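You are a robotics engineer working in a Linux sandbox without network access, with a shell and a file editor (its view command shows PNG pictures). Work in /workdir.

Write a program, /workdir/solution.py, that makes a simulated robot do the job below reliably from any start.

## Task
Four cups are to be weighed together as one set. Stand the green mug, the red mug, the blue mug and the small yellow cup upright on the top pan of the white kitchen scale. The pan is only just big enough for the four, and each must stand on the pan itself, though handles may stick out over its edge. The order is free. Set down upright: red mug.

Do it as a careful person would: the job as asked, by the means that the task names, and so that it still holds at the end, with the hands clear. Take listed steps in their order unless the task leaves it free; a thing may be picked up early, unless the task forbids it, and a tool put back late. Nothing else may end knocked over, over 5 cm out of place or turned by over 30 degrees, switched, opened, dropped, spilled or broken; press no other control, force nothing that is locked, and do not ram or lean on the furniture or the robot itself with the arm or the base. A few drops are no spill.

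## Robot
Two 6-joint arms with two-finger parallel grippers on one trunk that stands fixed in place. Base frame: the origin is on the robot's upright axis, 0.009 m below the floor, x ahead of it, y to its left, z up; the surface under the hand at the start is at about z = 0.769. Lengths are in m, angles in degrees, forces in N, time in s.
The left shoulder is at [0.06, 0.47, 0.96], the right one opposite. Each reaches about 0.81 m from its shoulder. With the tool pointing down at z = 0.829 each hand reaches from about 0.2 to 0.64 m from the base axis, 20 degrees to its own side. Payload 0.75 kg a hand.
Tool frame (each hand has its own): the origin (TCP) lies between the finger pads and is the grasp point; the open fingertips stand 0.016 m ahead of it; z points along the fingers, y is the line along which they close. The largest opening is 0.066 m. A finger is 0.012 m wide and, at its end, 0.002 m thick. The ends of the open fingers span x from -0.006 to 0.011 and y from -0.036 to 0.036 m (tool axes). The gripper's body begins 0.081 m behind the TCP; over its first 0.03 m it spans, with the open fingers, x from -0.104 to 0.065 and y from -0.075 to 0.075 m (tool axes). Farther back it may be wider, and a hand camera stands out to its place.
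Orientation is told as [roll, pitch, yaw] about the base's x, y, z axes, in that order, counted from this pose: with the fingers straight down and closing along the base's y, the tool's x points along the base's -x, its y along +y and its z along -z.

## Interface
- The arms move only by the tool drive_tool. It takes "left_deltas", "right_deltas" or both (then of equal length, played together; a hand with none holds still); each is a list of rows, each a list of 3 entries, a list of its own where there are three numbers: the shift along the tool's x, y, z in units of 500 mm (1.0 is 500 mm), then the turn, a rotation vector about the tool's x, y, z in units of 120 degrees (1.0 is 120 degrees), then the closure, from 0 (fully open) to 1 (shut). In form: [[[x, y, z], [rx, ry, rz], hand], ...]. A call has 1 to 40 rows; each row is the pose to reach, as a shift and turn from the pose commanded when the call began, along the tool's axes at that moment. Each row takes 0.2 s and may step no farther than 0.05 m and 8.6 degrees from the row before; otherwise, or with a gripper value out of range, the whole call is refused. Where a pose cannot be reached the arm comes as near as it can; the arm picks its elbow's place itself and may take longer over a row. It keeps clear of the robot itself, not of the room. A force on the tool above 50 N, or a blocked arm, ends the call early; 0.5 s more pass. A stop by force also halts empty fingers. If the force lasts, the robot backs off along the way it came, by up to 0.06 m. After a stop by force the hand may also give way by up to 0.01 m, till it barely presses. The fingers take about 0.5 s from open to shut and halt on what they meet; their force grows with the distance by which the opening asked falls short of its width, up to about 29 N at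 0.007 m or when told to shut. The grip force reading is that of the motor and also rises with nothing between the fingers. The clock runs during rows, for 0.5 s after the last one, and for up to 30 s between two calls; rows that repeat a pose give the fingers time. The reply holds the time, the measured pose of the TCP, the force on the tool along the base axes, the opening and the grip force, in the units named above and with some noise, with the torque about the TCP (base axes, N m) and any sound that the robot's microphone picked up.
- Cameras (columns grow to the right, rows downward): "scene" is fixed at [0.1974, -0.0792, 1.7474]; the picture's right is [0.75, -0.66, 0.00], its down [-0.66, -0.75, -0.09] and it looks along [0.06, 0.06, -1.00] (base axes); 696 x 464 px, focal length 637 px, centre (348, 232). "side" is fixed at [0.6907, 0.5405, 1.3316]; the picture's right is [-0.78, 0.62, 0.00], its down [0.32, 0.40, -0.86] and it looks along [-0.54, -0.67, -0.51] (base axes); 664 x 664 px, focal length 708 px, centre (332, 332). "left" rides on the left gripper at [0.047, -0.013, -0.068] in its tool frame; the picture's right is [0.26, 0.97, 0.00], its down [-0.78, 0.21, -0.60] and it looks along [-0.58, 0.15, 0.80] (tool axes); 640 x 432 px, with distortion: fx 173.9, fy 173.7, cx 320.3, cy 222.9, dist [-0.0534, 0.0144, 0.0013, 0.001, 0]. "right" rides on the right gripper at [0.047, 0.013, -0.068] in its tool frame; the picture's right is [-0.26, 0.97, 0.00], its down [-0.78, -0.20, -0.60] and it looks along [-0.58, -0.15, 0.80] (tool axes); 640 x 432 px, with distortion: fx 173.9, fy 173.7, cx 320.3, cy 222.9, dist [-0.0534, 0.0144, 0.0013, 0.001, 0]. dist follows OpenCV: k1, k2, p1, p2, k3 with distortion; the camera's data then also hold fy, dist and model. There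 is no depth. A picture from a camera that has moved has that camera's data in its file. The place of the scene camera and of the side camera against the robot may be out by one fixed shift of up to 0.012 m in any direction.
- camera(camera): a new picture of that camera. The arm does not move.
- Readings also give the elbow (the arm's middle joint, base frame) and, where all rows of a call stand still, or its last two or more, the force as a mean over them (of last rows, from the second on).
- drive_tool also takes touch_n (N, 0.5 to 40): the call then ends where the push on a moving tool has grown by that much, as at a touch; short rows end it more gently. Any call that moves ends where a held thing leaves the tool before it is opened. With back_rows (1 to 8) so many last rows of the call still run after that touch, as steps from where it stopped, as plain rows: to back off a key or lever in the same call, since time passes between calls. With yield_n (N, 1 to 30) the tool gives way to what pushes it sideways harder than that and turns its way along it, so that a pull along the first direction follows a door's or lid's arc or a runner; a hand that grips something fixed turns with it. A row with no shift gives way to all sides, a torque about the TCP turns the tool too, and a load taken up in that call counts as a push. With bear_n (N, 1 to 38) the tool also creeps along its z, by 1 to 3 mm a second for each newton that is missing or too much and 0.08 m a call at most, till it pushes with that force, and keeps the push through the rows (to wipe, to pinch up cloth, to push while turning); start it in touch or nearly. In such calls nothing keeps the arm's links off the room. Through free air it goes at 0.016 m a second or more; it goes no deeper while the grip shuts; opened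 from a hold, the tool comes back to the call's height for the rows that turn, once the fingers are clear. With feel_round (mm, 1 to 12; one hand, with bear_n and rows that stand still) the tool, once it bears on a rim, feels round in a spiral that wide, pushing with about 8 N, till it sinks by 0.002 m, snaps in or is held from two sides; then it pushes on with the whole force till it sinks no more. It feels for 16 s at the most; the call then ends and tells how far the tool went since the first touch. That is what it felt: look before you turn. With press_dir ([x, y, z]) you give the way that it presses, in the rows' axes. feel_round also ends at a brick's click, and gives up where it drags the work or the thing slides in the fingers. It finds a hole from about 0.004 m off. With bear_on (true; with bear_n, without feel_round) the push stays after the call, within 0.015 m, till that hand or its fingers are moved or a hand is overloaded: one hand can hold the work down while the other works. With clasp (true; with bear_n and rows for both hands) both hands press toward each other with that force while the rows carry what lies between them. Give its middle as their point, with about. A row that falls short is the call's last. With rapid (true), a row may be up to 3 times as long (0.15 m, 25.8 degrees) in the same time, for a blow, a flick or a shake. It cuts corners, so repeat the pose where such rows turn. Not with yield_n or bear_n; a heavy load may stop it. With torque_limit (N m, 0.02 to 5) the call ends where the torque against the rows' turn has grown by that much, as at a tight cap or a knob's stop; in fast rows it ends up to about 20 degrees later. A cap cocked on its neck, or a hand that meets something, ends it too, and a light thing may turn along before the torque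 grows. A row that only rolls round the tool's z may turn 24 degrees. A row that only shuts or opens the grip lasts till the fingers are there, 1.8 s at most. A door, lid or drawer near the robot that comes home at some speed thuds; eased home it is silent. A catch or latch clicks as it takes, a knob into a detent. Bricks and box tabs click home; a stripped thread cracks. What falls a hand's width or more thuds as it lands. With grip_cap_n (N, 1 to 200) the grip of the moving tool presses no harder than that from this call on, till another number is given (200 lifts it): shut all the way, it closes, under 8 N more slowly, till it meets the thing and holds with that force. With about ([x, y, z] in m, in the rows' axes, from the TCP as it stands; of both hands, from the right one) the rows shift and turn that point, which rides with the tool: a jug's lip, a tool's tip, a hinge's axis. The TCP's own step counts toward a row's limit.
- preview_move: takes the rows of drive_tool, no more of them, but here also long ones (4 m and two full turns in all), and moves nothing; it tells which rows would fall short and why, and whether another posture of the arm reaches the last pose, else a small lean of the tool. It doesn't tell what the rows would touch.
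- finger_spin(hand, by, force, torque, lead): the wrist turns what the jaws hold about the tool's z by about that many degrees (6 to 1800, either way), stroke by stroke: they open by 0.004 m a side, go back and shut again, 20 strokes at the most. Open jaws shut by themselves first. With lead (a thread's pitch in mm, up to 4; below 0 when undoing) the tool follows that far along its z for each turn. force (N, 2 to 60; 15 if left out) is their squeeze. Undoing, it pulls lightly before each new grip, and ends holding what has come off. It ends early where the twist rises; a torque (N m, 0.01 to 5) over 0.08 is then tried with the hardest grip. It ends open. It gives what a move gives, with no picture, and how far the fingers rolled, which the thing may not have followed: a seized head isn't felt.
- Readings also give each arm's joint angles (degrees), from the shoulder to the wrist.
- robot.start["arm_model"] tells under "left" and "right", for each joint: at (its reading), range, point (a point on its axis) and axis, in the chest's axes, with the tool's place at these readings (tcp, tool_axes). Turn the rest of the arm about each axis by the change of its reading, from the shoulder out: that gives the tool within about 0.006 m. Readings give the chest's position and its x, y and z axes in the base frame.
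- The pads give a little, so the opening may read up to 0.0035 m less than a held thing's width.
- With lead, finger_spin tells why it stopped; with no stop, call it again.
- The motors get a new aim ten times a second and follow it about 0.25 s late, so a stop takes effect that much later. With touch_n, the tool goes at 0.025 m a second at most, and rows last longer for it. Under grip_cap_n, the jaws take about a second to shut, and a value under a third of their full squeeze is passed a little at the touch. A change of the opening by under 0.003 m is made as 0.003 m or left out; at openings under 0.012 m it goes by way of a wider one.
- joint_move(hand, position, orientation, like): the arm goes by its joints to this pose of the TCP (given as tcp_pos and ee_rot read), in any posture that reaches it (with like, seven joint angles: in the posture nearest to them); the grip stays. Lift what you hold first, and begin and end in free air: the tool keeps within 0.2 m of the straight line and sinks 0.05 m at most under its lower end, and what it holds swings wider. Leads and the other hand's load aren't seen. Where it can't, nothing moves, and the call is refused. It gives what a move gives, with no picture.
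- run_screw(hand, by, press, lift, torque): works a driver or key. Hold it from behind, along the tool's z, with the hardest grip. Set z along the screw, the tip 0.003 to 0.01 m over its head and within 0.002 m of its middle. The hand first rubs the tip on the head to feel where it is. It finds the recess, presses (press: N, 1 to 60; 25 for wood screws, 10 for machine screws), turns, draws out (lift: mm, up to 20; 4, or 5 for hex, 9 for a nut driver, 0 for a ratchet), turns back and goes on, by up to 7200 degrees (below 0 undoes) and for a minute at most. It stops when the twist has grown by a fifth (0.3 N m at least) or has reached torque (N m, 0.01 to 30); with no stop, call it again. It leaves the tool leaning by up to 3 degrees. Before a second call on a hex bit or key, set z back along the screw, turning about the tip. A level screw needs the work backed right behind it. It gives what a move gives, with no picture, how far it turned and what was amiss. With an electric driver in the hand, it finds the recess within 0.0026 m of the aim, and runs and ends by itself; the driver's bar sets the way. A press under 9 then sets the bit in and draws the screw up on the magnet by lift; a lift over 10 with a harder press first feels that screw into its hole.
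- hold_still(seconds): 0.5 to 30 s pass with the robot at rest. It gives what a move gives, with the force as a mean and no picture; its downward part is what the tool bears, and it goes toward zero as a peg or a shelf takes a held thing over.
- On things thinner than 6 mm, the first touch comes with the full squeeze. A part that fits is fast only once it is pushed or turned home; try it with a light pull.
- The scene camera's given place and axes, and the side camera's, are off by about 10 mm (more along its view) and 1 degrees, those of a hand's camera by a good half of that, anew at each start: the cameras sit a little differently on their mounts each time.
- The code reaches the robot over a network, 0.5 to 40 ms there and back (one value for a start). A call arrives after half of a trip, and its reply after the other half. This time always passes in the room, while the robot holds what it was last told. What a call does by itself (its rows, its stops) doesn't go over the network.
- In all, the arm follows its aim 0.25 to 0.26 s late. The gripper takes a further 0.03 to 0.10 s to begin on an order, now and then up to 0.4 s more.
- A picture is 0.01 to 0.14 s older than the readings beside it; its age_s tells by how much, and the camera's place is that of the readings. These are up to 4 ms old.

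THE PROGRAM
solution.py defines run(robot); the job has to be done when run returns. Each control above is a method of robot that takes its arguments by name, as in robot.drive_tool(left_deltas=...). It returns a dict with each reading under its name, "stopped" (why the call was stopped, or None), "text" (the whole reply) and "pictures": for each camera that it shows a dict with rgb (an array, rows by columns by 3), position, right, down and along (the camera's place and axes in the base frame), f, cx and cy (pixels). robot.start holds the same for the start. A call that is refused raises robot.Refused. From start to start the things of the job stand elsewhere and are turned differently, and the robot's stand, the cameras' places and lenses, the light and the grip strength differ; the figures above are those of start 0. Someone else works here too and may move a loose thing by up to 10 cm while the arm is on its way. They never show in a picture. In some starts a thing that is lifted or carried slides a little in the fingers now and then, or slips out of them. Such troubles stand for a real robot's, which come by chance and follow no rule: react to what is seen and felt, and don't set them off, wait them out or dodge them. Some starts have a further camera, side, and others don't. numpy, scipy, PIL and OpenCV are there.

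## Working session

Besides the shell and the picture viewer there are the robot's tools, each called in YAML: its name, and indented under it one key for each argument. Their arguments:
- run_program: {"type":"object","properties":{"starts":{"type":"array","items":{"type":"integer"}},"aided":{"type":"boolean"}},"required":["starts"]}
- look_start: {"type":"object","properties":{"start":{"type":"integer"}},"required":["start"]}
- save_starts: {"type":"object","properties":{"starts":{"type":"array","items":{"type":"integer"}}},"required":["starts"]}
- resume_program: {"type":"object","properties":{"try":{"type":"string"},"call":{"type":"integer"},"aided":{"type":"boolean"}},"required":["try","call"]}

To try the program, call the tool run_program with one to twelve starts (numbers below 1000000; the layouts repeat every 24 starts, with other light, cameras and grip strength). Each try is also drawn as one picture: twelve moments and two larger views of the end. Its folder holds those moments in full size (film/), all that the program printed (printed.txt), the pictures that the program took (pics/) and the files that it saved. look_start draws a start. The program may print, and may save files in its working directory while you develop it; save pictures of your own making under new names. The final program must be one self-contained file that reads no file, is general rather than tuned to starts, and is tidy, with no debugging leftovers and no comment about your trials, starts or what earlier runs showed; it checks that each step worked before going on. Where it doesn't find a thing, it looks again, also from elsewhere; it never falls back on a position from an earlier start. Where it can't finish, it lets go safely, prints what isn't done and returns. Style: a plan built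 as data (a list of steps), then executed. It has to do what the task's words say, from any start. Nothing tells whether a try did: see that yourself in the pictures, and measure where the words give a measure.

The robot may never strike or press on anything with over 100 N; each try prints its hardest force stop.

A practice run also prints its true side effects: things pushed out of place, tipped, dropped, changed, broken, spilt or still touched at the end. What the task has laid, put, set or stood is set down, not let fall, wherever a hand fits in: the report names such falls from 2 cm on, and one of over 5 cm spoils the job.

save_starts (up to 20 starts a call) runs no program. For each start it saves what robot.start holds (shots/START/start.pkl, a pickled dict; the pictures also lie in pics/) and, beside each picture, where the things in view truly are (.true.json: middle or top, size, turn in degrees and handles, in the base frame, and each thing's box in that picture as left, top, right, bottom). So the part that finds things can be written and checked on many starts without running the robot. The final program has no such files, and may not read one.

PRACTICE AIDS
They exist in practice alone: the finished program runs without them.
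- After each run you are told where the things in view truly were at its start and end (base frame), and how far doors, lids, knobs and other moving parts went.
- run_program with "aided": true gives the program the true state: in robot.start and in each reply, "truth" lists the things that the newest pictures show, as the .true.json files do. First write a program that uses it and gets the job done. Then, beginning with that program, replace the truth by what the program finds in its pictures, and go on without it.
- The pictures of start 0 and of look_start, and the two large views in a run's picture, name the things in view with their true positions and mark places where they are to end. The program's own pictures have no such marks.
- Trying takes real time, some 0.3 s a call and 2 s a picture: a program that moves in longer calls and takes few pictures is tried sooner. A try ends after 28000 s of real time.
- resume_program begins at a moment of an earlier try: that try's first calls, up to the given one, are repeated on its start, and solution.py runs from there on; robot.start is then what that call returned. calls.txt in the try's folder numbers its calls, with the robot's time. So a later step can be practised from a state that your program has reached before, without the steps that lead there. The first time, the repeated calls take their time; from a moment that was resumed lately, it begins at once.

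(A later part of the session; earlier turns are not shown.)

```bash
cd /workdir && cat src/00* src/10_geom* src/20_kin* src/30_shapes* src/40_view* 2>/dev/null; cat dev/build.sh dev/hook.py
```

```text
import itertools
from dataclasses import dataclass, field

import cv2
import numpy as np

DEG = np.pi / 180
HANDS = ("left", "right")


class Trouble(Exception):
    """A step did not work out; the message says why."""


# ----------------------------------------------------------------------------------------------
# Geometry
# ----------------------------------------------------------------------------------------------

def rot_x(a):
    c, s = np.cos(a), np.sin(a)
    return np.array([[1, 0, 0], [0, c, -s], [0, s, c]])


def rot_y(a):
    c, s = np.cos(a), np.sin(a)
    return np.array([[c, 0, s], [0, 1, 0], [-s, 0, c]])


def rot_z(a):
    c, s = np.cos(a), np.sin(a)
    return np.array([[c, -s, 0], [s, c, 0], [0, 0, 1]])


def rot_of(vector):
    return cv2.Rodrigues(np.array(vector, float))[0]


def vector_of(rot):
    """Rotation vector of a rotation matrix."""
    skew = np.array([rot[2, 1] - rot[1, 2], rot[0, 2] - rot[2, 0], rot[1, 0] - rot[0, 1]]) / 2
    sine, cosine = np.linalg.norm(skew), (np.trace(rot) - 1) / 2
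    if cosine < -0.9:
        return cv2.Rodrigues(np.array(rot, float))[0].ravel()
    return skew * np.arctan2(sine, cosine) / max(sine, 1e-12)


def frame(rot=np.eye(3), at=(0, 0, 0)):
    pose = np.eye(4)
    pose[:3, :3], pose[:3, 3] = rot, at
    return pose


def flat_frame(x, y, z, yaw):
    return frame(rot_z(yaw), (x, y, z))


def nudge(six):
    """Pose made of a shift and a rotation vector."""
    return frame(rot_of(six[3:]), six[:3])


def inverse(pose):
    return frame(pose[:3, :3].T, -pose[:3, :3].T @ pose[:3, 3])


def apply(pose, points):
    return np.asarray(points) @ pose[:3, :3].T + pose[:3, 3]


def raised(pose, dz):
    return frame(at=(0, 0, dz)) @ pose


def blend(a, b, share):
    turn = vector_of(b[:3, :3] @ a[:3, :3].T)
    return frame(rot_of(share * turn) @ a[:3, :3], a[:3, 3] + share * (b[:3, 3] - a[:3, 3]))


def yaw_of(pose):
    return np.arctan2(pose[1, 0] - pose[0, 1], pose[0, 0] + pose[1, 1])


def tilt_of(pose):
    return np.arccos(np.clip(pose[2, 2], -1, 1))


def wrap(angle):
    return (angle + np.pi) % (2 * np.pi) - np.pi


def unit(v):
    return v / np.maximum(np.linalg.norm(v, axis=-1, keepdims=True), 1e-12)


def spokes(angles):
    """Level unit vectors at these azimuths."""
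    return np.stack([np.cos(angles), np.sin(angles), np.zeros_like(angles)], -1)


def around(count):
    return np.arange(count) * 2 * np.pi / count


UP = np.array([0.0, 0.0, 1.0])
FINGERS_DOWN = np.diag([-1.0, 1.0, -1.0])

# ----------------------------------------------------------------------------------------------
# The arms. Joints are counted as [swing, shoulder, elbow, roll, wrist, spin], alike for both.
# ----------------------------------------------------------------------------------------------

SHOULDER = {"left": np.array([0.06, 0.47, 0.96]), "right": np.array([0.06, -0.47, 0.96])}
UPPER_ARM, UPPER_ARM_BEND = np.hypot(0.3, 0.06), np.arctan2(0.06, 0.3)
FOREARM, HAND_LENGTH = 0.3, 0.2
JOINT_LOW = np.array([-170, -95, 22, -80, 15, -168]) * DEG
JOINT_HIGH = np.array([170, 66, 160, 80, 121, 168]) * DEG
FULL_OPENING = 0.066


def tool_pose(hand, q):
    rot = rot_z(q[0]) @ rot_y(q[1] + UPPER_ARM_BEND)
    at = SHOULDER[hand] + UPPER_ARM * rot[:, 2]
    rot = rot @ rot_y(q[2] - UPPER_ARM_BEND)
    at = at + FOREARM * rot[:, 2]
    rot = rot @ rot_z(q[3]) @ rot_y(q[4]) @ rot_z(q[5])
    return frame(rot, at + HAND_LENGTH * rot[:, 2])


def joints_for(hand, pose, least_bend=0.0):
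    """Joint angles for a tool pose or a stack of them. Out of reach, the arm stretches toward it."""
    wrist = pose[..., :3, 3] - HAND_LENGTH * pose[..., :3, 2] - SHOULDER[hand]
    swing = np.arctan2(wrist[..., 1], wrist[..., 0])
    out = np.hypot(wrist[..., 0], wrist[..., 1])
    span = (wrist ** 2).sum(-1) - UPPER_ARM ** 2 - FOREARM ** 2
    bend = np.arccos(np.clip(span / (2 * UPPER_ARM * FOREARM), -1, np.cos(least_bend)))
    upper = np.arctan2(out, wrist[..., 2]) - np.arctan2(FOREARM * np.sin(bend), UPPER_ARM + FOREARM * np.cos(bend))
    ahead, aside = spokes(swing), spokes(swing + np.pi / 2)
    sine, cosine = np.sin(upper + bend)[..., None], np.cos(upper + bend)[..., None]
    rot = np.stack([cosine * ahead - sine * UP, aside, sine * ahead + cosine * UP], -2) @ pose[..., :3, :3]
    return np.stack([swing, upper - UPPER_ARM_BEND, bend + UPPER_ARM_BEND,
                     np.arctan2(rot[..., 1, 2], rot[..., 0, 2]), np.arccos(np.clip(rot[..., 2, 2], -1, 1)),
                     np.arctan2(rot[..., 2, 1], -rot[..., 2, 0])], -1)


def joint_room(q):
    """Least distance of any joint from its limits; below zero the pose is out of reach."""
    return np.minimum(q - JOINT_LOW, JOINT_HIGH - q).min(-1)


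def read_pose(reply, hand):
    roll, pitch, yaw = np.array(reply[hand + "_ee_rot"]) * DEG
    return frame(rot_z(yaw) @ rot_y(pitch) @ rot_x(roll) @ FINGERS_DOWN, reply[hand + "_tcp_pos"])

# ----------------------------------------------------------------------------------------------
# The shapes of the things and of the hand, each in its own frame
# ----------------------------------------------------------------------------------------------

@dataclass(frozen=True)
class CupShape:
    height: float
    top_radius: float
    base_radius: float      # of the outer wall, carried on down to the ground
    foot_rounding: float
    wall: float
    lip_level: float        # of the middle of the rounded lip
    is_mug: bool            # mugs have a handle and are white inside
    grip_depth: float       # of the grasp point under the rim
    best_lean: float        # of the hand, so that its camera sees the wall

    def radius_at(self, z):
        return self.base_radius + (self.top_radius - self.base_radius) * z / self.height

    @property
    def taper(self):
        return np.arctan2(self.top_radius - self.base_radius, self.height)


MUG = CupShape(0.095, 0.040, 0.0375, 0.0055, 0.004, 0.0937, True, 0.016, 15 * DEG)
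SMALL_CUP = CupShape(0.050, 0.037, 0.0283, 0.005, 0.0015, 0.0495, False, 0.008, 22 * DEG)
CUPS = {"green": MUG, "red": MUG, "blue": MUG, "yellow": SMALL_CUP}
GLAZE_EDGE = (0.0384, 0.0957)       # radius and height of the circle where a mug's white meets its colour
HANDLE = np.array([[0.037 + 0.035 * np.sin(a), 0, 0.054 + 0.029 * np.cos(a)] for a in np.linspace(0.15, 3.0, 11)])
HANDLE_RADIUS = 0.0065
MIRROR_VIEW = 0.22                  # sine of the angle under which a glossy wall mirrors the table and shows no colour

TABLE_HEIGHT = 0.761                # nominal; the cameras find the true one
MAT_HALF, MAT_CORNER, MAT_TOP = np.array([0.225, 0.300]), 0.012, 0.003
GRID_HALF, GRID_PITCH = np.array([0.200, 0.275]), 0.010
PLATE_HALF, PLATE_CORNER, PLATE_TOP, PLATE_THICKNESS = np.array([0.0847, 0.1097]), 0.0205, 0.021, 0.0044
PAN_MIDDLE, PAN_HALF = np.array([0.0, 0.018]), np.array([0.073, 0.070])     # the plate less its display end
TARE_BUTTON = np.array([0.055, -0.086])

# A finger along the tool's z: its edges in x, and its thickness outward from the pad.
FINGER_Z = [-0.100, -0.058, -0.046, -0.038, 0.000, 0.016]
FINGER_X_LOW = [-0.028, -0.028, -0.025, -0.022, -0.011, -0.005]
FINGER_X_HIGH = [0.022, 0.023, 0.023, 0.018, 0.009, 0.005]
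FINGER_THICK = [0.025, 0.025, 0.023, 0.020, 0.007, 0.002]
# Two straight edges of a finger that its hand's camera sees against the room.
FINGER_EDGES = np.array([[[-0.0034, 0.0003, 0.012], [-0.0242, 0.006, -0.048]],
                         [[0.0074, 0.0022, 0.012], [0.0165, 0.019, -0.030]]])


@dataclass
class Contour:
    """Points on an edge of a thing, with the edge's direction and the side that is outside."""
    points: np.ndarray
    along: np.ndarray
    outward: np.ndarray
    kind: str               # the colour map that drops from inside to outside

    def part(self, keep):
        return Contour(self.points[keep], self.along[keep], self.outward[keep], self.kind)


def rounded_rectangle(half, corner, spacing):
    """Points on the outline, and the outward normals there."""
    points, normals = [], []
    for k, signs in enumerate([(1, 1, 0), (-1, 1, 0), (-1, -1, 0), (1, -1, 0)]):
        middle = np.append(half - corner, 0) * signs
        arc = spokes(k * np.pi / 2 + np.arange(0, np.pi / 2, spacing / corner))
        run = np.arange(0, 2 * (half[k % 2] - corner), spacing)[:, None]
        side = spokes(np.array([(k + 1) * np.pi / 2]))
        points += [middle + corner * arc, middle + corner * side + run * np.cross(UP, side)]
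        normals += [arc, side + 0 * run]
    return np.vstack(points), np.vstack(normals)


PLATE_OUTLINE = rounded_rectangle(PLATE_HALF, PLATE_CORNER, 0.003)
MAT_OUTLINE = rounded_rectangle(MAT_HALF, MAT_CORNER, 0.008)


def slab_contour(outline, top, thickness, eye, kind):
    points, normals = outline
    facing = ((eye - points) * normals).sum(1) > 0
    return Contour(points + np.outer(top - thickness * facing, UP), np.cross(UP, normals), normals, kind)


def grid_contour():
    """The lines printed on the mat, one point between each two crossings."""
    points, along = [], []
    for axis in (0, 1):
        lines = [np.arange(-h, h + 1e-6, GRID_PITCH) for h in GRID_HALF]
        lines[axis] = lines[axis][:-1] + GRID_PITCH / 2
        points.append(np.array([(x, y, MAT_TOP) for x in lines[0] for y in lines[1]]))
        along.append(np.tile(np.eye(3)[axis], (len(points[-1]), 1)))
    return Contour(np.vstack(points), np.vstack(along), np.cross(np.vstack(along), UP), "grid")


GRID = grid_contour()


def ring_contour(radial, radius, height, rounding, eye, kind):
    """The outer outline of a ring with a round section, at these azimuths."""
    core, tangent = radius * radial + height * UP, np.cross(UP, radial)
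    out = unit(np.cross(tangent, core - eye))
    out *= np.sign((out * radial).sum(1))[:, None]
    return Contour(core + rounding * out, tangent, out, kind)


def cup_contours(name, eye):
    """The outline of a cup as seen from the eye, and a mug's white rim."""
    shape, radial = CUPS[name], spokes(around(90))
    normal = radial * np.cos(shape.taper) - UP * np.sin(shape.taper)
    frontal = (unit(eye - shape.radius_at(shape.height / 2) * radial - shape.height / 2 * UP) * normal).sum(1)
    mirrors = frontal.max() < MIRROR_VIEW and np.linalg.norm(eye - shape.height * UP) < 0.2
    facing = (frontal > 0) & (not mirrors)
    lip = ring_contour(radial, shape.top_radius - shape.wall / 2, shape.lip_level, shape.wall / 2, eye, name)
    contours = [ring_contour(radial[facing], shape.radius_at(shape.foot_rounding) - shape.foot_rounding,
                             shape.foot_rounding, shape.foot_rounding, eye, name)]
    lip_shows = ~facing
    if shape.is_mug:
        glaze = ring_contour(radial, *GLAZE_EDGE, 0.0, eye, "white")
        lip_shows &= ((lip.points - glaze.points) * lip.outward).sum(1) > 0.011 * np.linalg.norm(lip.points - eye, axis=1)
        contours.append(glaze)
    contours.append(lip.part(lip_shows))
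    grazing = shape.radius_at(eye[2]) / max(np.hypot(*eye[:2]), 1e-9)
    if grazing < 0.97 and not mirrors:
        z = np.arange(shape.foot_rounding + 0.002, shape.height - 0.003, 0.004)[:, None]
        for side in (-1, 1):
            out = spokes(np.arctan2(eye[1], eye[0]) + side * np.arccos(grazing))
            contours.append(Contour(shape.radius_at(z) * out + z * UP, UP + np.tan(shape.taper) * out + 0 * z,
                                    out + 0 * z, name))
    return contours


def finger_contours(opening):
    contours, shares = [], np.linspace(0, 1, 20)[:, None]
    for side, ((start, end), x_out) in itertools.product((-1, 1), zip(FINGER_EDGES, (-1, 1))):
        mirror = np.array([1, side, 1])
        points = (start + shares * (end - start) + [0, opening / 2, 0]) * mirror
        contours.append(Contour(points, unit(end - start) * mirror + 0 * shares,
                                np.array([x_out, x_out, 0]) * mirror + 0 * shares, "dark"))
    return contours


def behind_body(shape, eye, points, margin):
    """Which points a cup's body hides from the eye."""
    ray = points - eye
    climb = np.where(np.abs(ray[:, 2]) < 1e-9, 1e-9, ray[:, 2])
    ends = np.sort([(0 - eye[2]) / climb, (shape.height + margin - eye[2]) / climb], 0)
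    first, last = np.maximum(ends[0], 0), np.minimum(ends[1], 1)
    nearest = np.clip(-(ray[:, :2] @ eye[:2]) / np.maximum((ray[:, :2] ** 2).sum(1), 1e-12), first, last)
    hidden = np.zeros(len(points), bool)
    for share in (first, nearest, last):
        at = eye + share[:, None] * ray
        hidden |= np.hypot(at[:, 0], at[:, 1]) < shape.radius_at(at[:, 2]) + margin
    return hidden & (first < last)


def behind_handle(eye, points, margin, reach=1.0):
    """Which points the handle hides; with reach over 1, also those that have it close behind them."""
    ray, to_bar = points - eye, HANDLE - eye
    shares = np.clip(ray @ to_bar.T / (ray ** 2).sum(1)[:, None], 0, reach)
    gaps = np.linalg.norm(shares[..., None] * ray[:, None] - to_bar, axis=-1)
    return gaps.min(1) < HANDLE_RADIUS + margin


def behind_plate(eye, points, margin):
    share = np.clip((PLATE_TOP - eye[2]) / np.minimum(points[:, 2] - eye[2], -1e-9), 0, 1)
    crossing = eye + share[:, None] * (points - eye)
    return (points[:, 2] < PLATE_TOP - 0.01) & ((np.abs(crossing[:, :2]) < PLATE_HALF + margin).all(1)
                                                | (np.abs(points[:, :2]) < PLATE_HALF).all(1))


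def behind_fingers(opening, eye, points, margin):
    ray = points - eye
    length = np.linalg.norm(ray, axis=1, keepdims=True)
    depth = np.minimum(np.arange(0.02, 0.125, 0.003), length)
    x, y, z = np.moveaxis(eye + (depth / length)[..., None] * ray[:, None], -1, 0)
    out = np.abs(y) - opening / 2
    return ((z < FINGER_Z[-1] + margin) & (out > -margin) & (out < np.interp(z, FINGER_Z, FINGER_THICK) + margin)
            & (x > np.interp(z, FINGER_Z, FINGER_X_LOW) - margin)
            & (x < np.interp(z, FINGER_Z, FINGER_X_HIGH) + margin)).any(1)

# ----------------------------------------------------------------------------------------------
# Pictures
# ----------------------------------------------------------------------------------------------

# The drop of a colour map across an edge that leaves no doubt.
CLEAR_DROP = {"red": 0.3, "green": 0.15, "blue": 0.2, "yellow": 0.18, "mat": 0.25, "white": 0.45, "dark": 0.5}
# An edge's quality: over the first it shows the right colour; over the second it only helps a fit and proves nothing.
CLEAR_EDGE, FAINT_EDGE = 0.25, 0.1


def colour_maps(rgb):
    """How much each colour shows. They rest on ratios of the channels, so light and shade matter little."""
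    r, g, b = np.moveaxis(np.log(cv2.GaussianBlur(rgb, (0, 0), 0.7) + 14), -1, 0)
    high, low = np.maximum(np.maximum(r, g), b), np.minimum(np.minimum(r, g), b)
    hues = {"red": r - g - 0.7 * np.maximum(g - b, 0) - 0.08,
            "green": np.minimum(g - r + 0.1, g - b - 0.06),
            "blue": b - np.maximum(r, g) + 0.04,
            "yellow": g - b - np.maximum(0.5 * (r - g), 1.5 * (g - r)),
            "mat": g - r - 1.3 * np.abs(g - b - 0.05)}
    return {"white": 2 * low - high, "dark": -high, **{name: np.maximum(hue, 0) for name, hue in hues.items()}}


def camera_pose(picture):
    u, _, v = np.linalg.svd(np.array([picture["right"], picture["down"], picture["along"]]).T)
    return frame(u @ v, picture["position"])


class View:
    """A picture with its lens, its camera's place as told, and maps of how much each colour shows."""

    def __init__(self, camera, picture, opening=FULL_OPENING):
        self.camera, self.opening = camera, opening
        self.told_pose = camera_pose(picture)
        self.focal = np.array([picture["f"], picture.get("fy", picture["f"])])
        self.centre = np.array([picture["cx"], picture["cy"]]) - 0.5
        self.lens = picture.get("dist", np.zeros(5))
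        self.rgb = np.asarray(picture["rgb"], np.float32)
        self.size = np.array(self.rgb.shape[1::-1])
        self.maps = colour_maps(self.rgb)

    def pixels(self, points):
        """Where points, given in the camera's frame, fall in the picture."""
        depth = np.maximum(points[..., 2], 1e-3)
        x, y = np.clip(points[..., 0] / depth, -4, 4), np.clip(points[..., 1] / depth, -4, 4)
        k1, k2, p1, p2, k3 = self.lens
        r2 = x * x + y * y
        bulge = 1 + r2 * (k1 + r2 * (k2 + r2 * k3))
        return np.stack([x * bulge + 2 * p1 * x * y + p2 * (r2 + 2 * x * x),
                         y * bulge + 2 * p2 * x * y + p1 * (r2 + 2 * y * y)], -1) * self.focal + self.centre

    def holds(self, pixels, border=4):
        return ((pixels > border) & (pixels < self.size - 1 - border)).all(-1)

    @staticmethod
    def sample(image, pixels):
        """The image's values at a two-dimensional array of pixels."""
        return cv2.remap(image, pixels.astype(np.float32), None, cv2.INTER_LINEAR, borderMode=cv2.BORDER_REPLICATE)

    def profiles(self, image, pixels, normals, offsets, width):
        """The image across each edge point, averaged over a short stretch of the edge."""
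        lines = pixels[:, None] + offsets[:, None] * normals[:, None]
        sideways = (normals[:, ::-1] * (1, -1) * np.reshape(width, (-1, 1)))[:, None]
        return sum(self.sample(image, lines + k * sideways) for k in (-1, -0.5, 0, 0.5, 1)) / 5

    def find_edges(self, kind, pixels, normals, reach, cell):
        """Along each normal, within its reach, the offset of the best edge of this kind and its quality (0 to 1)."""
        steps = int(2 * reach.max()) + 8
        offsets = np.arange(-steps, steps + 1) / 2
        if kind == "grid":
            colour = self.profiles(self.rgb, pixels, normals, offsets, 0.3 * cell).mean(2)
            mat = self.profiles(self.maps["mat"], pixels, normals, offsets, 0.3 * cell)
            colour = np.log(cv2.GaussianBlur(colour, (5, 1), 1.0) + 15)
            sharp = colour - (np.roll(colour, 5, 1) + np.roll(colour, -5, 1)) / 2
            quality = np.clip(sharp / 0.1, 0, 1) * (np.minimum(np.roll(mat, 5, 1), np.roll(mat, -5, 1)) > 0.15)
        else:
            colour = self.profiles(self.rgb, pixels, normals, offsets, 1.5)
            level = self.profiles(self.maps[kind], pixels, normals, offsets, 1.5)
            sharp = np.linalg.norm(np.roll(colour, 2, 1) - np.roll(colour, -2, 1), axis=2)
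            inside = np.max([np.roll(level, k, 1) for k in (2, 4, 6)], 0)
            outside = np.minimum(np.roll(level, -4, 1), np.roll(level, -2, 1))
            least = CLEAR_EDGE * (kind in CUPS) * (reach[:, None] < 5)
            quality = np.clip((inside - outside) / CLEAR_DROP[kind], least, 1) * sharp / (sharp + 12)
        before, after = np.roll(sharp, 1, 1), np.roll(sharp, -1, 1)
        quality = quality * ((sharp >= before) & (sharp > after) & (np.abs(offsets) <= reach[:, None]))
        at = np.arange(len(pixels)), np.argmax(quality * (1 - 0.3 * (offsets / reach[:, None]) ** 2), 1)
        bend = np.minimum(before[at] - 2 * sharp[at] + after[at], -1e-6)
        return offsets[at[1]] + np.clip((before[at] - after[at]) / bend, -1, 1) / 4, quality[at]

#!/bin/bash
cd /workdir
if [ "$1" = final ]; then cat src/[0-9]*.py | grep -v '#DBG' > solution.py; else cat src/[0-9]*.py dev/hook.py > solution.py; fi
python3 -c "import ast;ast.parse(open('/workdir/solution.py').read())"; wc -l solution.py

# ---- development hook ----
import pickle as _pk, time as _tm, sys as _sys
_LOG=open('trace.txt','w',buffering=1); _N=[0]; _SNAP=[]
def _p(*a): print(*a,file=_LOG)
np.set_printoptions(linewidth=200,precision=1,suppress=True)
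def _draw(view,dbg,sc=1.5):
    im=cv2.resize((255*(view.rgb[:,:,::-1]/255)**.8).astype(np.uint8),None,fx=sc,fy=sc,interpolation=cv2.INTER_CUBIC)
    for name,kind,px,n,off,q in dbg:
        for p,o,qq in zip(px,off,q):
            c=(0,0,255) if qq<=.25 else (0,255,255) if abs(o)>1.6 else (255,0,255) if kind!='grid' else (255,255,255)
            cv2.circle(im,tuple(int(v) for v in np.round(((p+.5)*sc-.5)*16)),16,c,-1,cv2.LINE_AA,4)
    return im
_take=take_in
def take_in(world,view):
    _N[0]+=1; pre=_pk.dumps({k:v for k,v in world.__dict__.items() if k not in('debug','hold')}); hold=world.hold and (world.hold.cup,world.hold.hand,world.hold.pose)
    t0=world.tool(view.camera) if view.camera in HANDS else None
    r=_take(world,view)
    _pk.dump(dict(world=pre,hold=hold,camera=view.camera,opening=view.opening,pic=_LAST['pic'],truth=_LAST['truth']),open(f'v{_N[0]:03d}.pkl','wb'))
    world.debug=[]; m=world.match(view,world.found,0*world.spread,3,True); sup=''
    if m:
        on=(m[2]>.25)&(np.abs(m[0])<1.6); sup=' '.join(f'{k[0].upper() if k in HANDS else k[0]}{(m[4]==k).sum()}:{on[m[4]==k].mean():.1f}' for k in sorted(set(m[4].tolist())))
    cv2.imwrite(f'v{_N[0]:03d}.jpg',_draw(view,world.debug))
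    txt=f"  v{_N[0]} {view.camera[0]} [{sup}] miss={''.join(k[0] for k in r[1])}"
    if t0 is not None: txt+=f" dT={1e3*(world.tool(view.camera)-t0)[:3,3]}"
    if world.hold:
        c=world.pose(world.hold.cup); txt+=f" held={world['held']*[1e3,1e3,1e3,57,57,57]} tilt={tilt_of(c)/DEG:.1f} sc={1e3*(inverse(world.pose('scale'))@c)[:3,3]-[0,18,21]}"
        tr=_LAST['truth']
        if tr:
            sc=[t for t in tr if t['name']=='kitchen scale pan']; cs=[t for t in tr if 'mug' in t['name'] or t['name']=='weighing cup']
            if sc and cs:
                def ax(t):
                    a=np.radians(t['yaw']); return np.array(t['centre'][:2])-(0.018*np.array([np.cos(a),np.sin(a)]) if 'mug' in t['name'] else 0)
                rel=[(rot_z(-np.radians(sc[0]['yaw']))[:2,:2]@(ax(t)-sc[0]['top'][:2]),t) for t in cs]; me=(inverse(world.pose('scale'))@c)[:2,3]-[0,.018]
                p,t=min(rel,key=lambda r:np.linalg.norm(r[0]-me)); txt+=f" true={1e3*np.append(p,t['foot_top_z'][0]-sc[0]['top'][2])} {t['tilt']}"
    _p(txt); return r
_LAST={}
_fj=Arm.follow_joints
def _fj2(self,path,free=True):
    q0=self.joints.copy(); g=np.array(path)[-1]
    try: _fj(self,path,free)
    finally: _p(f"  mv {self.hand[0]} n{len(path)} dq={(g-q0)/DEG} miss={np.round((self.joints-g)/DEG,2).tolist()} {1e3*(tool_pose(self.hand,self.joints)-tool_pose(self.hand,g))[:3,3]} op={self.opening} t={self.reply['t']}")
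Arm.follow_joints=_fj2
def _wrap(n):
    f=getattr(Job,n)
    def g(self,*a):
        _p(n,*( [a[0].cup,a[0].corner,a[0].hand,round(a[0].cost,1)] if a and isinstance(a[0],Transfer) else []))
        try: return f(self,*a)
        except Trouble as e: _p('TROUBLE',e); raise
    setattr(Job,n,g)
for _n in (*ACTIONS,'survey','stand_down'): _wrap(_n)
class _R:
    def __init__(s,r): s.r=r; s.start=r.start; s.Refused=r.Refused
    def camera(s,camera):
        r=s.r.camera(camera=camera); _LAST.update(pic=r['pictures'][camera],truth=r.get('truth')); return r
    def __getattr__(s,n):
        def f(**k):
            r=getattr(s.r,n)(**k)
            extra=[x for x in r if not x.startswith(('left_','right_','chest')) and x not in('t','stopped','text','pictures','truth') and 'joints allow' not in x]
            if r.get('stopped') or extra: _p('  REPLY',r.get('stopped'),[(x,r[x]) for x in extra])
            return r
        return f
_run=run
def run(robot):
    _run(_R(robot))
```

```bash
cd /workdir && cat src/50_world* src/60_find*
```

```text
# ----------------------------------------------------------------------------------------------
# What is known: one Gaussian belief over the places of the things and the errors of the robot's
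# joints and cameras. Each picture refines it by laying the things' outlines on its edges.
# ----------------------------------------------------------------------------------------------

SCENE_CAMERA_DOUBT = [0.012] * 3 + [1.0 * DEG] * 3
MOUNT_DOUBT = [0.004, 0.004, 0.010] + [0.6 * DEG] * 3
JOINT_DOUBT = np.array([1.5, 1.5, 1.5, 2.5, 2.5, 2.5]) * DEG
JOINT_PLAY = np.array([0.5, 0.3, 0.3, 0.8, 0.8, 1.0]) * DEG
NUDGE_DOUBT = [0.008, 0.008, 3 * DEG]
GRIP_DOUBT = np.array([0.0015, 0.001, 0.0015, 1.5 * DEG, 2 * DEG, 1.5 * DEG])       # how a cup settles in the fingers
TWIST_DOUBT = 8 * DEG   # how far the closing fingers turn a cup round the grasp point
SLIDE_DOUBT = np.array([0.006, 0.002, 0.012, 8 * DEG, 10 * DEG, 8 * DEG])
THINGS = ("scale", "mat", *CUPS)
EDGE_NOISE = 1.2        # pixels; generous, as neighbouring points err alike
# Rounds of a fit: the share of the prior doubt still searched, the least reach in pixels, whether the grid counts.
FIT_ROUNDS = ((1, 6, False), (0.6, 6, False), (0.3, 5, False), (0.1, 4, False), (0, 3, False), (0, 3, True), (0, 3, True))
BLOCKS = {"table": 1, "mat": 3, "scale": 3, **{name: 3 for name in CUPS}, "held": 6, "scene": 6, "bloom": 1,
          **{hand + part: 6 for hand in HANDS for part in (" joints", " mount")}}
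SPAN = {name: slice(end - size, end) for (name, size), end in zip(BLOCKS.items(), np.cumsum(list(BLOCKS.values())))}


@dataclass
class Hold:
    """A cup in a hand, and its pose in the tool's frame as the grasp was meant."""
    cup: str
    hand: str
    pose: np.ndarray


@dataclass
class Support:
    """How many points of a thing's outline a picture should show, and how many of them lie on an edge."""
    expected: int = 0
    matched: int = 0

    @property
    def share(self):
        return self.matched / max(self.expected, 1)

    @property
    def confirms(self):
        return self.matched >= max(25, 0.45 * self.expected)

    @property
    def contradicts(self):
        return self.expected >= 15 and self.matched < 0.45 * self.expected


class World:
    def __init__(self, start):
        size = sum(BLOCKS.values())
        self.state, self.spread = np.zeros(size), np.eye(size) * 1e-12
        self.found = set()
        self.hold = None
        self.ground = {name: 0.0 for name in CUPS}      # height over the table of what each cup stands on
        self.told_mount, self.read_joints = {}, {}
        self.reset("table", [TABLE_HEIGHT], 0.012)
        self.reset("scene", 0, SCENE_CAMERA_DOUBT)
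        for hand in HANDS:
            self.reset(hand + " joints", 0, JOINT_DOUBT)
            self.reset(hand + " mount", 0, MOUNT_DOUBT)
            self.told_mount[hand] = inverse(read_pose(start, hand)) @ camera_pose(start["pictures"][hand])
            self.read_joints[hand] = joints_for(hand, read_pose(start, hand))

    def __getitem__(self, name):
        return self.state[SPAN[name]]

    def save(self):
        return self.state.copy(), self.spread.copy(), set(self.found), dict(self.ground)

    def restore(self, saved):
        self.state, self.spread, self.found, self.ground = (part.copy() for part in saved)

    def reset(self, name, value, doubt):
        self.state[SPAN[name]] = value
        self.spread[SPAN[name], :] = self.spread[:, SPAN[name]] = 0
        self.loosen(name, doubt)

    def loosen(self, name, doubt):
        self.spread[SPAN[name], SPAN[name]] += np.eye(BLOCKS[name]) * np.square(doubt)

    def let_time_pass(self):
        """Between two pictures anything may have shifted a hair."""
        for name in self.found:
            self.loosen(name, [0.0003, 0.0003, 0.1 * DEG] if name in CUPS else [0.0001, 0.0001, 0.02 * DEG])
        self.loosen("scene", 0.01 * np.array(SCENE_CAMERA_DOUBT))
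        for hand in HANDS:
            self.loosen(hand + " mount", 0.03 * np.array(MOUNT_DOUBT))
            self.loosen(hand + " joints", 0.1 * JOINT_PLAY)
        if self.hold:
            self.loosen("held", (0.6 if CUPS[self.hold.cup].is_mug else 0.3) * GRIP_DOUBT)

    def holds(self, name):
        return self.hold is not None and self.hold.cup == name

    def take_hold(self, cup, hand):
        self.hold = Hold(cup, hand, inverse(self.tool(hand)) @ self.pose(cup))
        self.reset("held", 0, GRIP_DOUBT)
        twist = np.append(np.zeros(3), TWIST_DOUBT * UP @ self.tool(hand)[:3, :3])
        self.spread[SPAN["held"], SPAN["held"]] += np.outer(twist, twist)

    def let_go(self, doubt):
        cup, pose = self.hold.cup, self.pose(self.hold.cup)
        self.hold, self.ground[cup] = None, self.ground_at(pose[:2, 3])
        self.reset(cup, [*pose[:2, 3], yaw_of(pose)], [doubt, doubt, 3 * DEG])

    def arm_moved(self, hand, joints):
        """Takes a new reading; play and sag make the joints' errors drift with the way gone."""
        way = np.abs(joints - self.read_joints[hand])
        self.loosen(hand + " joints", np.hypot(np.minimum(way, JOINT_PLAY), 0.01 * way))
        self.read_joints[hand] = joints

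    # Poses, by the belief or by a trial state

    def tool(self, hand, state=None):
        state = self.state if state is None else state
        return tool_pose(hand, self.read_joints[hand] + state[SPAN[hand + " joints"]])

    def pose(self, name, state=None):
        """Pose of a thing or a hand. The mat's and the scale's frames lie on the table, a cup's in its base."""
        state = self.state if state is None else state
        if name in HANDS:
            return self.tool(name, state)
        if self.holds(name):
            return self.tool(self.hold.hand, state) @ nudge(state[SPAN["held"]]) @ self.hold.pose
        x, y, yaw = state[SPAN[name]]
        return flat_frame(x, y, state[SPAN["table"]][0] + self.ground.get(name, 0), yaw)

    def eye(self, view, state=None):
        """True pose of the view's camera."""
        state = self.state if state is None else state
        if view.camera in HANDS:
            return self.tool(view.camera, state) @ self.told_mount[view.camera] @ nudge(state[SPAN[view.camera + " mount"]])
        return view.told_pose @ nudge(state[SPAN["scene"]])

    def ground_at(self, xy):
        for name, half, top in (("scale", PLATE_HALF, PLATE_TOP), ("mat", MAT_HALF + 0.02, MAT_TOP)):
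            if name in self.found and (np.abs(apply(inverse(self.pose(name)), [*xy, 0])[:2]) < half).all():
                return top
        return 0.0

    # Laying outlines on a picture

    def hidden(self, view, points, owner=None, margin=0.003):
        """Which points (base frame) the cups, the scale or the fingers hide from the view's camera."""
        eye, hidden = self.eye(view)[:3, 3], np.zeros(len(points), bool)
        for name in self.found - {"mat"} | {view.camera} & set(HANDS):
            back = inverse(self.pose(name))
            own_eye, own_points = apply(back, eye), apply(back, points)
            if name in HANDS:
                hidden |= behind_fingers(view.opening, own_eye, own_points, margin)
            elif name == "scale":
                hidden |= behind_plate(own_eye, own_points, margin)
            else:
                if name != owner:
                    hidden |= behind_body(CUPS[name], own_eye, own_points, margin)
                if CUPS[name].is_mug:
                    hidden |= behind_handle(own_eye, own_points, margin, 1.6 if name == owner else 1.0)
        return hidden

    def outlines(self, view, names, with_grid):
        """The contours that the view should show, as pairs of a thing's name and a contour."""
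        camera = self.eye(view)
        for name in sorted(names):
            pose = self.pose(name)
            eye = apply(inverse(pose), camera[:3, 3])
            if name == "scale":
                contours = [slab_contour(PLATE_OUTLINE, PLATE_TOP, PLATE_THICKNESS, eye, "white")]
            elif name == "mat":
                contours = [slab_contour(MAT_OUTLINE, MAT_TOP, MAT_TOP, eye, "mat")] + [GRID] * with_grid
            else:
                contours = cup_contours(name, eye)
            for contour in contours:
                keep = np.flatnonzero(view.holds(view.pixels(apply(inverse(camera) @ pose, contour.points))))
                if contour is GRID:
                    keep = keep[np.argsort(np.linalg.norm(contour.points[keep] - eye, axis=1))[:1800:3]]
                keep = keep[~self.hidden(view, apply(pose, contour.points[keep]), name)]
                if len(keep):
                    yield name, contour.part(keep)
        if view.camera in HANDS and view.opening > 0.05:
            for contour in finger_contours(view.opening):
                yield view.camera, contour

    def seen_poses(self, view, state):
        back = inverse(self.eye(view, state))
        return {name: back @ self.pose(name, state) for name in self.found | {view.camera} & set(HANDS)}

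    def match(self, view, names, spread, least_reach, with_grid):
        """Finds the edges near the outlines. Gives, per point, the offset in pixels, how that depends on
        the state, the edge's quality, the reach searched and the thing's name."""
        poses = self.seen_poses(view, self.state)
        trials = [self.seen_poses(view, self.state + 1e-6 * step) for step in np.eye(len(self.state))]
        slopes = {name: np.array([trial[name] - pose for trial in trials]) / 1e-6 for name, pose in poses.items()}
        rows = []
        for name, contour in self.outlines(view, names, with_grid):
            pose = poses[name]
            points = apply(pose, contour.points)
            pixels = view.pixels(points)
            lens = np.stack([view.pixels(points + 1e-6 * axis) - pixels for axis in np.eye(3)], -1) / 1e-6
            along, outward = (np.einsum("nij,nj->ni", lens, v @ pose[:3, :3].T) for v in (contour.along, contour.outward))
            normals = unit(along[:, ::-1] * (1, -1))
            across = (normals * outward).sum(1)
            normals *= np.where(across < 0, -1, 1)[:, None]
            pull = np.einsum("ni,nij->nj", normals, lens)
            slope = np.einsum("ni,kij,nj->nk", pull, slopes[name][:, :3], np.c_[contour.points, np.ones(len(pull))],
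                              optimize=True)
            slope[:, SPAN["bloom"]] = {"white": 1, "dark": -1}.get(contour.kind, 0)
            reach = np.clip(3 * np.sqrt(((slope @ spread) * slope).sum(1)), least_reach, 40)
            pixels = pixels + normals * (slope[:, SPAN["bloom"]] * self["bloom"])
            keep = view.holds(pixels)
            if contour.kind == "grid":
                reach = np.minimum(reach, 0.4 * GRID_PITCH * np.abs(across))
                keep &= GRID_PITCH * np.abs(across) > 6
            if keep.any():
                cell = GRID_PITCH * np.linalg.norm(along[keep], axis=1)
                offset, quality = view.find_edges(contour.kind, pixels[keep], normals[keep], reach[keep], cell)
                rows.append((offset, slope[keep], quality, reach[keep], np.full(keep.sum(), name)))
                self.debug.append((name, contour.kind, pixels[keep], normals[keep], offset, quality))  #DBG
        return [np.concatenate(part) for part in zip(*rows)]

    def refine(self, view, names, first_step=0):
        """Updates the belief by the outlines of these things. Gives the support of each in the picture."""
        self.reset("bloom", 0, 0.4)
        prior, stiffness = self.state, np.linalg.inv(self.spread)
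        self.state, spread = prior + first_step, 0 * self.spread
        for share, least_reach, with_grid in FIT_ROUNDS:
            self.debug = []  #DBG
            matches = self.match(view, names, share ** 2 * self.spread + spread, least_reach, with_grid)
            if not matches:
                self.state = prior
                return {}
            offset, slope, quality, reach, owners = matches
            step = np.zeros_like(prior)
            for tolerance in (0.7, 0.5, 0.35, 0.25, 0.2, 0.2):
                miss = offset - slope @ step
                weight = (quality > FAINT_EDGE) * quality / (1 + (miss / (tolerance * reach + 0.2)) ** 2) ** 2
                weight /= EDGE_NOISE ** 2 + (0.1 * reach) ** 2
                information = stiffness + slope.T @ (weight[:, None] * slope)
                step = np.linalg.solve(information, slope.T @ (weight * offset) + stiffness @ (prior - self.state))
            self.state = self.state + step
            spread = np.linalg.inv(information)
        self.spread = (spread + spread.T) / 2
        on_edge = np.abs(offset - slope @ step) < 1.6
        matched = on_edge & (quality > CLEAR_EDGE)
        counts = matched | ~(on_edge & (quality > FAINT_EDGE))
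        return {name: Support(int(counts[owners == name].sum()), int(matched[owners == name].sum()))
                for name in set(owners.tolist())}

# ----------------------------------------------------------------------------------------------
# Finding things whose place is not known, or no longer
# ----------------------------------------------------------------------------------------------

SURE_FIND = {"mat": 0.25, "scale": 0.45, **{name: 0.5 for name in CUPS}}     # least score of a find
SEARCH_RADIUS = 0.6                                                          # around the point looked at


class Overhead:
    """A colour map of a view, redrawn as seen from straight above for things at one height."""

    def __init__(self, world, view, kind, height, cell):
        self.cell, self.clear_drop = cell, min(CLEAR_DROP[kind], 0.25)
        camera = world.eye(view)
        self.eye = camera[:3, 3] - height * UP
        radius = np.clip(0.1 + 1.5 * self.eye[2], 0.1, SEARCH_RADIUS)
        self.corner = camera[:2, 3] + self.eye[2] / max(-camera[2, 2], 0.7) * camera[:2, 2] - radius
        steps = np.arange(0, 2 * radius, cell)
        self.places = self.corner + np.stack(np.meshgrid(steps, steps), -1)
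        pixels = view.pixels(apply(inverse(camera), np.dstack([self.places, np.full(self.places.shape[:2], height)])))
        self.image = np.where(view.holds(pixels, 1), view.sample(view.maps[kind], pixels), np.float32(np.nan))

    def level(self, points):
        return View.sample(self.image, (points - self.corner) / self.cell) / self.clear_drop

    def drop(self, inside, outside):
        """How clearly (0 to 1) the map drops from these points to those."""
        return np.nan_to_num(np.clip(self.level(inside) - self.level(outside), 0, 1))


def peaks(scores, count):
    """Indices of the highest local maxima of an array."""
    tops = np.argwhere(scores >= cv2.dilate(scores, np.ones((9, 9), np.uint8)))
    return [tuple(top) for top in tops[np.argsort(-scores[tuple(tops.T)])[:count]]]


def shown(world, view, kind, points):
    """How clearly (0 to 1) a colour shows at a two-dimensional array of points in the base frame."""
    pixels = view.pixels(apply(inverse(world.eye(view)), points))
    return np.clip(view.sample(view.maps[kind], pixels) / CLEAR_DROP[kind], 0, 1) * view.holds(pixels, 1)


def find_handle(world, view, name, base):
    """The azimuth of the handle of a mug that stands at this point, and how clearly (0 to 1) it shows."""
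    eye = world.eye(view)[:3, 3] - base
    yaws = around(120)
    turns = np.array([rot_z(yaw) for yaw in yaws])
    bars = [np.einsum("kij,nj->kni", turns, HANDLE + [0, y, 0]) for y in (0, 0.011, -0.011)]
    free = ~behind_body(MUG, eye, (eye + 3 * (bars[0] - eye)).reshape(-1, 3), 0.003).reshape(len(yaws), -1)
    middle, left, right = (shown(world, view, name, base + bar) for bar in bars)
    scores = ((1.5 * middle - 0.4 * (left + right) - 0.5) * free).sum(1) / np.maximum(free.sum(1), 4)
    scores = (np.roll(scores, 1) + 2 * scores + np.roll(scores, -1)) / 4
    return yaws[np.argmax(scores)], max(scores.max(), 0)


def wall_colour(world, view, name, base):
    """How clearly (0 to 1) a colour shows on the side that a mug at this point turns to the camera."""
    eye = world.eye(view)[:3, 3] - base
    radial = spokes(np.arctan2(eye[1], eye[0]) + np.linspace(-1, 1, 11))
    wall = np.array([base + (MUG.radius_at(z) + 0.001) * radial + z * UP for z in (0.02, 0.05, 0.08)])
    return shown(world, view, name, wall).max(0).mean()


def find_rims(world, view, shape, kind, level):
    """The likeliest places of a round vessel that stands at this height, as pairs of score and base point."""
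    plan = Overhead(world, view, kind, level + shape.height, 0.0022)
    places = plan.places
    shrink = shape.height / (max(plan.eye[2], 0.02) + shape.height)
    to_foot, foot_radius = shrink * (plan.eye[:2] - places), (1 - shrink) * shape.base_radius
    scores = np.zeros(places.shape[:2], np.float32)
    for normal in spokes(around(20))[:, :2]:
        outline = places + (shape.top_radius - shape.wall / 2) * normal
        if kind != "white":
            foot_shows = (to_foot @ normal + foot_radius > shape.top_radius)[..., None]
            outline = np.where(foot_shows, places + to_foot + foot_radius * normal, outline)
        scores += np.max([plan.drop(outline - gap * normal, outline + 0.0028 * normal) for gap in (0.001, 0.003)], 0) / 20
    return [(scores[peak], np.append(places[peak], level)) for peak in peaks(scores, 30)]


def find_cup(world, view, name, ground):
    """The best place for a cup on ground of this height, as score and [x, y, yaw]."""
    shape, finds = CUPS[name], []
    for score, base in find_rims(world, view, shape, "white" if shape.is_mug else name, world["table"][0] + ground):
        yaw = 0.0
        if shape.is_mug:
            inside = base + 0.025 * spokes(around(12))[None] + shape.height * UP
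            score *= 1 - shown(world, view, "mat", inside).mean()
            handles = {mug: find_handle(world, view, mug, base) for mug in CUPS if CUPS[mug].is_mug}
            colours = {mug: wall_colour(world, view, mug, base) + handles[mug][1] for mug in handles}
            score *= min(1, colours[name] / 0.6) * (colours[name] == max(colours.values()))
            yaw = handles[name][0]
        finds.append((score, [*base[:2], yaw]))
    return max(finds)


def find_slab(world, view, name):
    """The best place for the scale or the mat, as score and [x, y, yaw]."""
    kind, top, half, corner, gap = (("white", PLATE_TOP, PLATE_HALF, PLATE_CORNER, 0.007) if name == "scale"
                                    else ("mat", MAT_TOP, MAT_HALF, MAT_CORNER, 0.014))
    plan = Overhead(world, view, kind, world["table"][0] + top, 0.003)
    places = plan.places[::3, ::3]
    points, normals = rounded_rectangle(half, corner, half[0] / 2.5)
    finds = []
    for yaw in np.arange(0, np.pi, 3 * DEG):
        turn, scores = rot_z(yaw)[:2], 0
        for point, normal in zip(points, normals):
            inside, outside = (places + turn @ (point + side * gap * normal) for side in (-1, 1))
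            scores = scores + plan.drop(inside, outside) / len(points)
            if name == "mat":
                scores = scores - (plan.level(outside) > 0.5) / len(points)
        peak = np.unravel_index(np.argmax(scores), scores.shape)
        finds.append((scores[peak], [*places[peak], yaw]))
    return max(finds)


def face_scale(world, view):
    """Turns the scale's frame so that the tare button lies where it belongs. False if the button doesn't show."""
    rings = np.array([radius * spokes(around(12)) for radius in (0.004, 0.007, 0.015)]) + PLATE_TOP * UP
    contrasts = []
    for side in (1, -1):
        points = rings + np.append(side * TARE_BUTTON, 0)
        level = view.sample(view.maps["dark"], view.pixels(apply(inverse(world.eye(view)) @ world.pose("scale"), points)))
        contrasts.append(level[:2].mean() - np.percentile(level[2], 75))
    if contrasts[1] > contrasts[0]:
        world["scale"][2] += np.pi
    return max(contrasts) > 0.15


def search(world, view, name):
    """Looks for a thing all over the view; a good find becomes the belief, with room to be refined."""
    if name in CUPS:
        score, place = find_cup(world, view, name, 0.0)
        if world.ground_at(place[:2]) == PLATE_TOP:
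            score, place = find_cup(world, view, name, PLATE_TOP)
    else:
        score, place = find_slab(world, view, name)
    if score < SURE_FIND[name]:
        return False
    if name in CUPS:
        world.ground[name] = world.ground_at(place[:2])
    elif name in world.found:
        place[2] = world[name][2] + wrap(2 * (place[2] - world[name][2])) / 2
    world.reset(name, place, [0.015, 0.015, 3 * DEG])
    world.found.add(name)
    return True


def best_fit(world, view, names, guesses):
    """Fits these things to the view from one first guess after the other, till the fit is good. Gives their support."""
    before, fits = world.save(), []
    for guess in guesses:
        world.restore(before)
        support = world.refine(view, names, guess)
        fits.append((sum(part.matched for part in support.values()), world.save(), support))
        if all(part.share > 0.75 for name, part in support.items() if name != "mat" and part.expected > 30):
            break
    _, belief, support = max(fits, key=lambda fit: fit[0])
    world.restore(belief)
    return support


def likely_guesses(world, count=3):
    """The belief itself, and pairs of steps away from it that its doubt allows."""
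    steps = np.random.default_rng(0).standard_normal((count, len(world.state))) @ np.linalg.cholesky(world.spread).T
    return [0, *steps, *-steps]


def find_mount(world, view):
    """Finds how a hand's camera sits on its mount, by the open fingers in its picture."""
    along_view = np.eye(len(world.state))[SPAN[view.camera + " mount"]][2]
    best_fit(world, view, set(), np.outer([0, -0.007, 0.007, -0.014, 0.014, -0.021, 0.021], along_view))


def recover_sight(world, view, name):
    """Tries to find a thing again, first near its place and then anywhere. Leaves the belief if that fails."""
    before, known = world.save(), name in world.found
    if known:
        world.loosen(name, NUDGE_DOUBT)
        if best_fit(world, view, {name}, likely_guesses(world)).get(name, Support()).confirms:
            return True
        world.restore(before)
    if search(world, view, name) and world.refine(view, {name}).get(name, Support()).confirms:
        if name != "scale" or known or face_scale(world, view):
            return True
    world.restore(before)
    return False


def fit_held_cup(world, view, names):
    """Fits these things and the held cup, which has either kept its place in the fingers or slid."""
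    cup, before = world.hold.cup, world.save()
    support = best_fit(world, view, names | {cup}, likely_guesses(world))
    kept = support.get(cup, Support())
    if kept.share < 0.85:
        belief = world.save()
        world.restore(before)
        world.loosen("held", SLIDE_DOUBT)
        down = np.zeros(len(world.state))
        down[SPAN["held"]][:3] = -UP @ world.tool(view.camera)[:3, :3]
        trial = best_fit(world, view, names | {cup}, [0.01 * down, 0.02 * down, *likely_guesses(world, 2)])
        if trial.get(cup, Support()).share > kept.share + 0.12 and trial[cup].confirms:
            return trial
        world.restore(belief)
    return support


def fit_things(world, view, names):
    if world.hold and world.hold.hand == view.camera:
        return fit_held_cup(world, view, names)
    return best_fit(world, view, names, likely_guesses(world))


def take_in(world, view):
    """Updates the belief by a picture. Gives the things that it confirms and those that are not where believed."""
    world.let_time_pass()
    before = world.save()
    loose = [name for name in THINGS if not world.holds(name) and (name != "mat" or view.camera not in HANDS)]
    names = {name for name in world.found if not world.holds(name)}
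    support = fit_things(world, view, names)
    suspects = [name for name in loose if name not in names or support.get(name, Support()).contradicts]
    if names & set(suspects):
        world.restore(before)
        support = fit_things(world, view, names - set(suspects))
    confirmed = {name for name in THINGS if support.get(name, Support()).confirms}
    confirmed |= {name for name in suspects if recover_sight(world, view, name)}
    if view.camera not in HANDS:
        for name in confirmed & set(CUPS):
            if CUPS[name].is_mug:
                yaw, clarity = find_handle(world, view, name, world.pose(name)[:3, 3])
                if clarity > 0.3:
                    world[name][2] = yaw
    return confirmed, set(suspects) - confirmed
```

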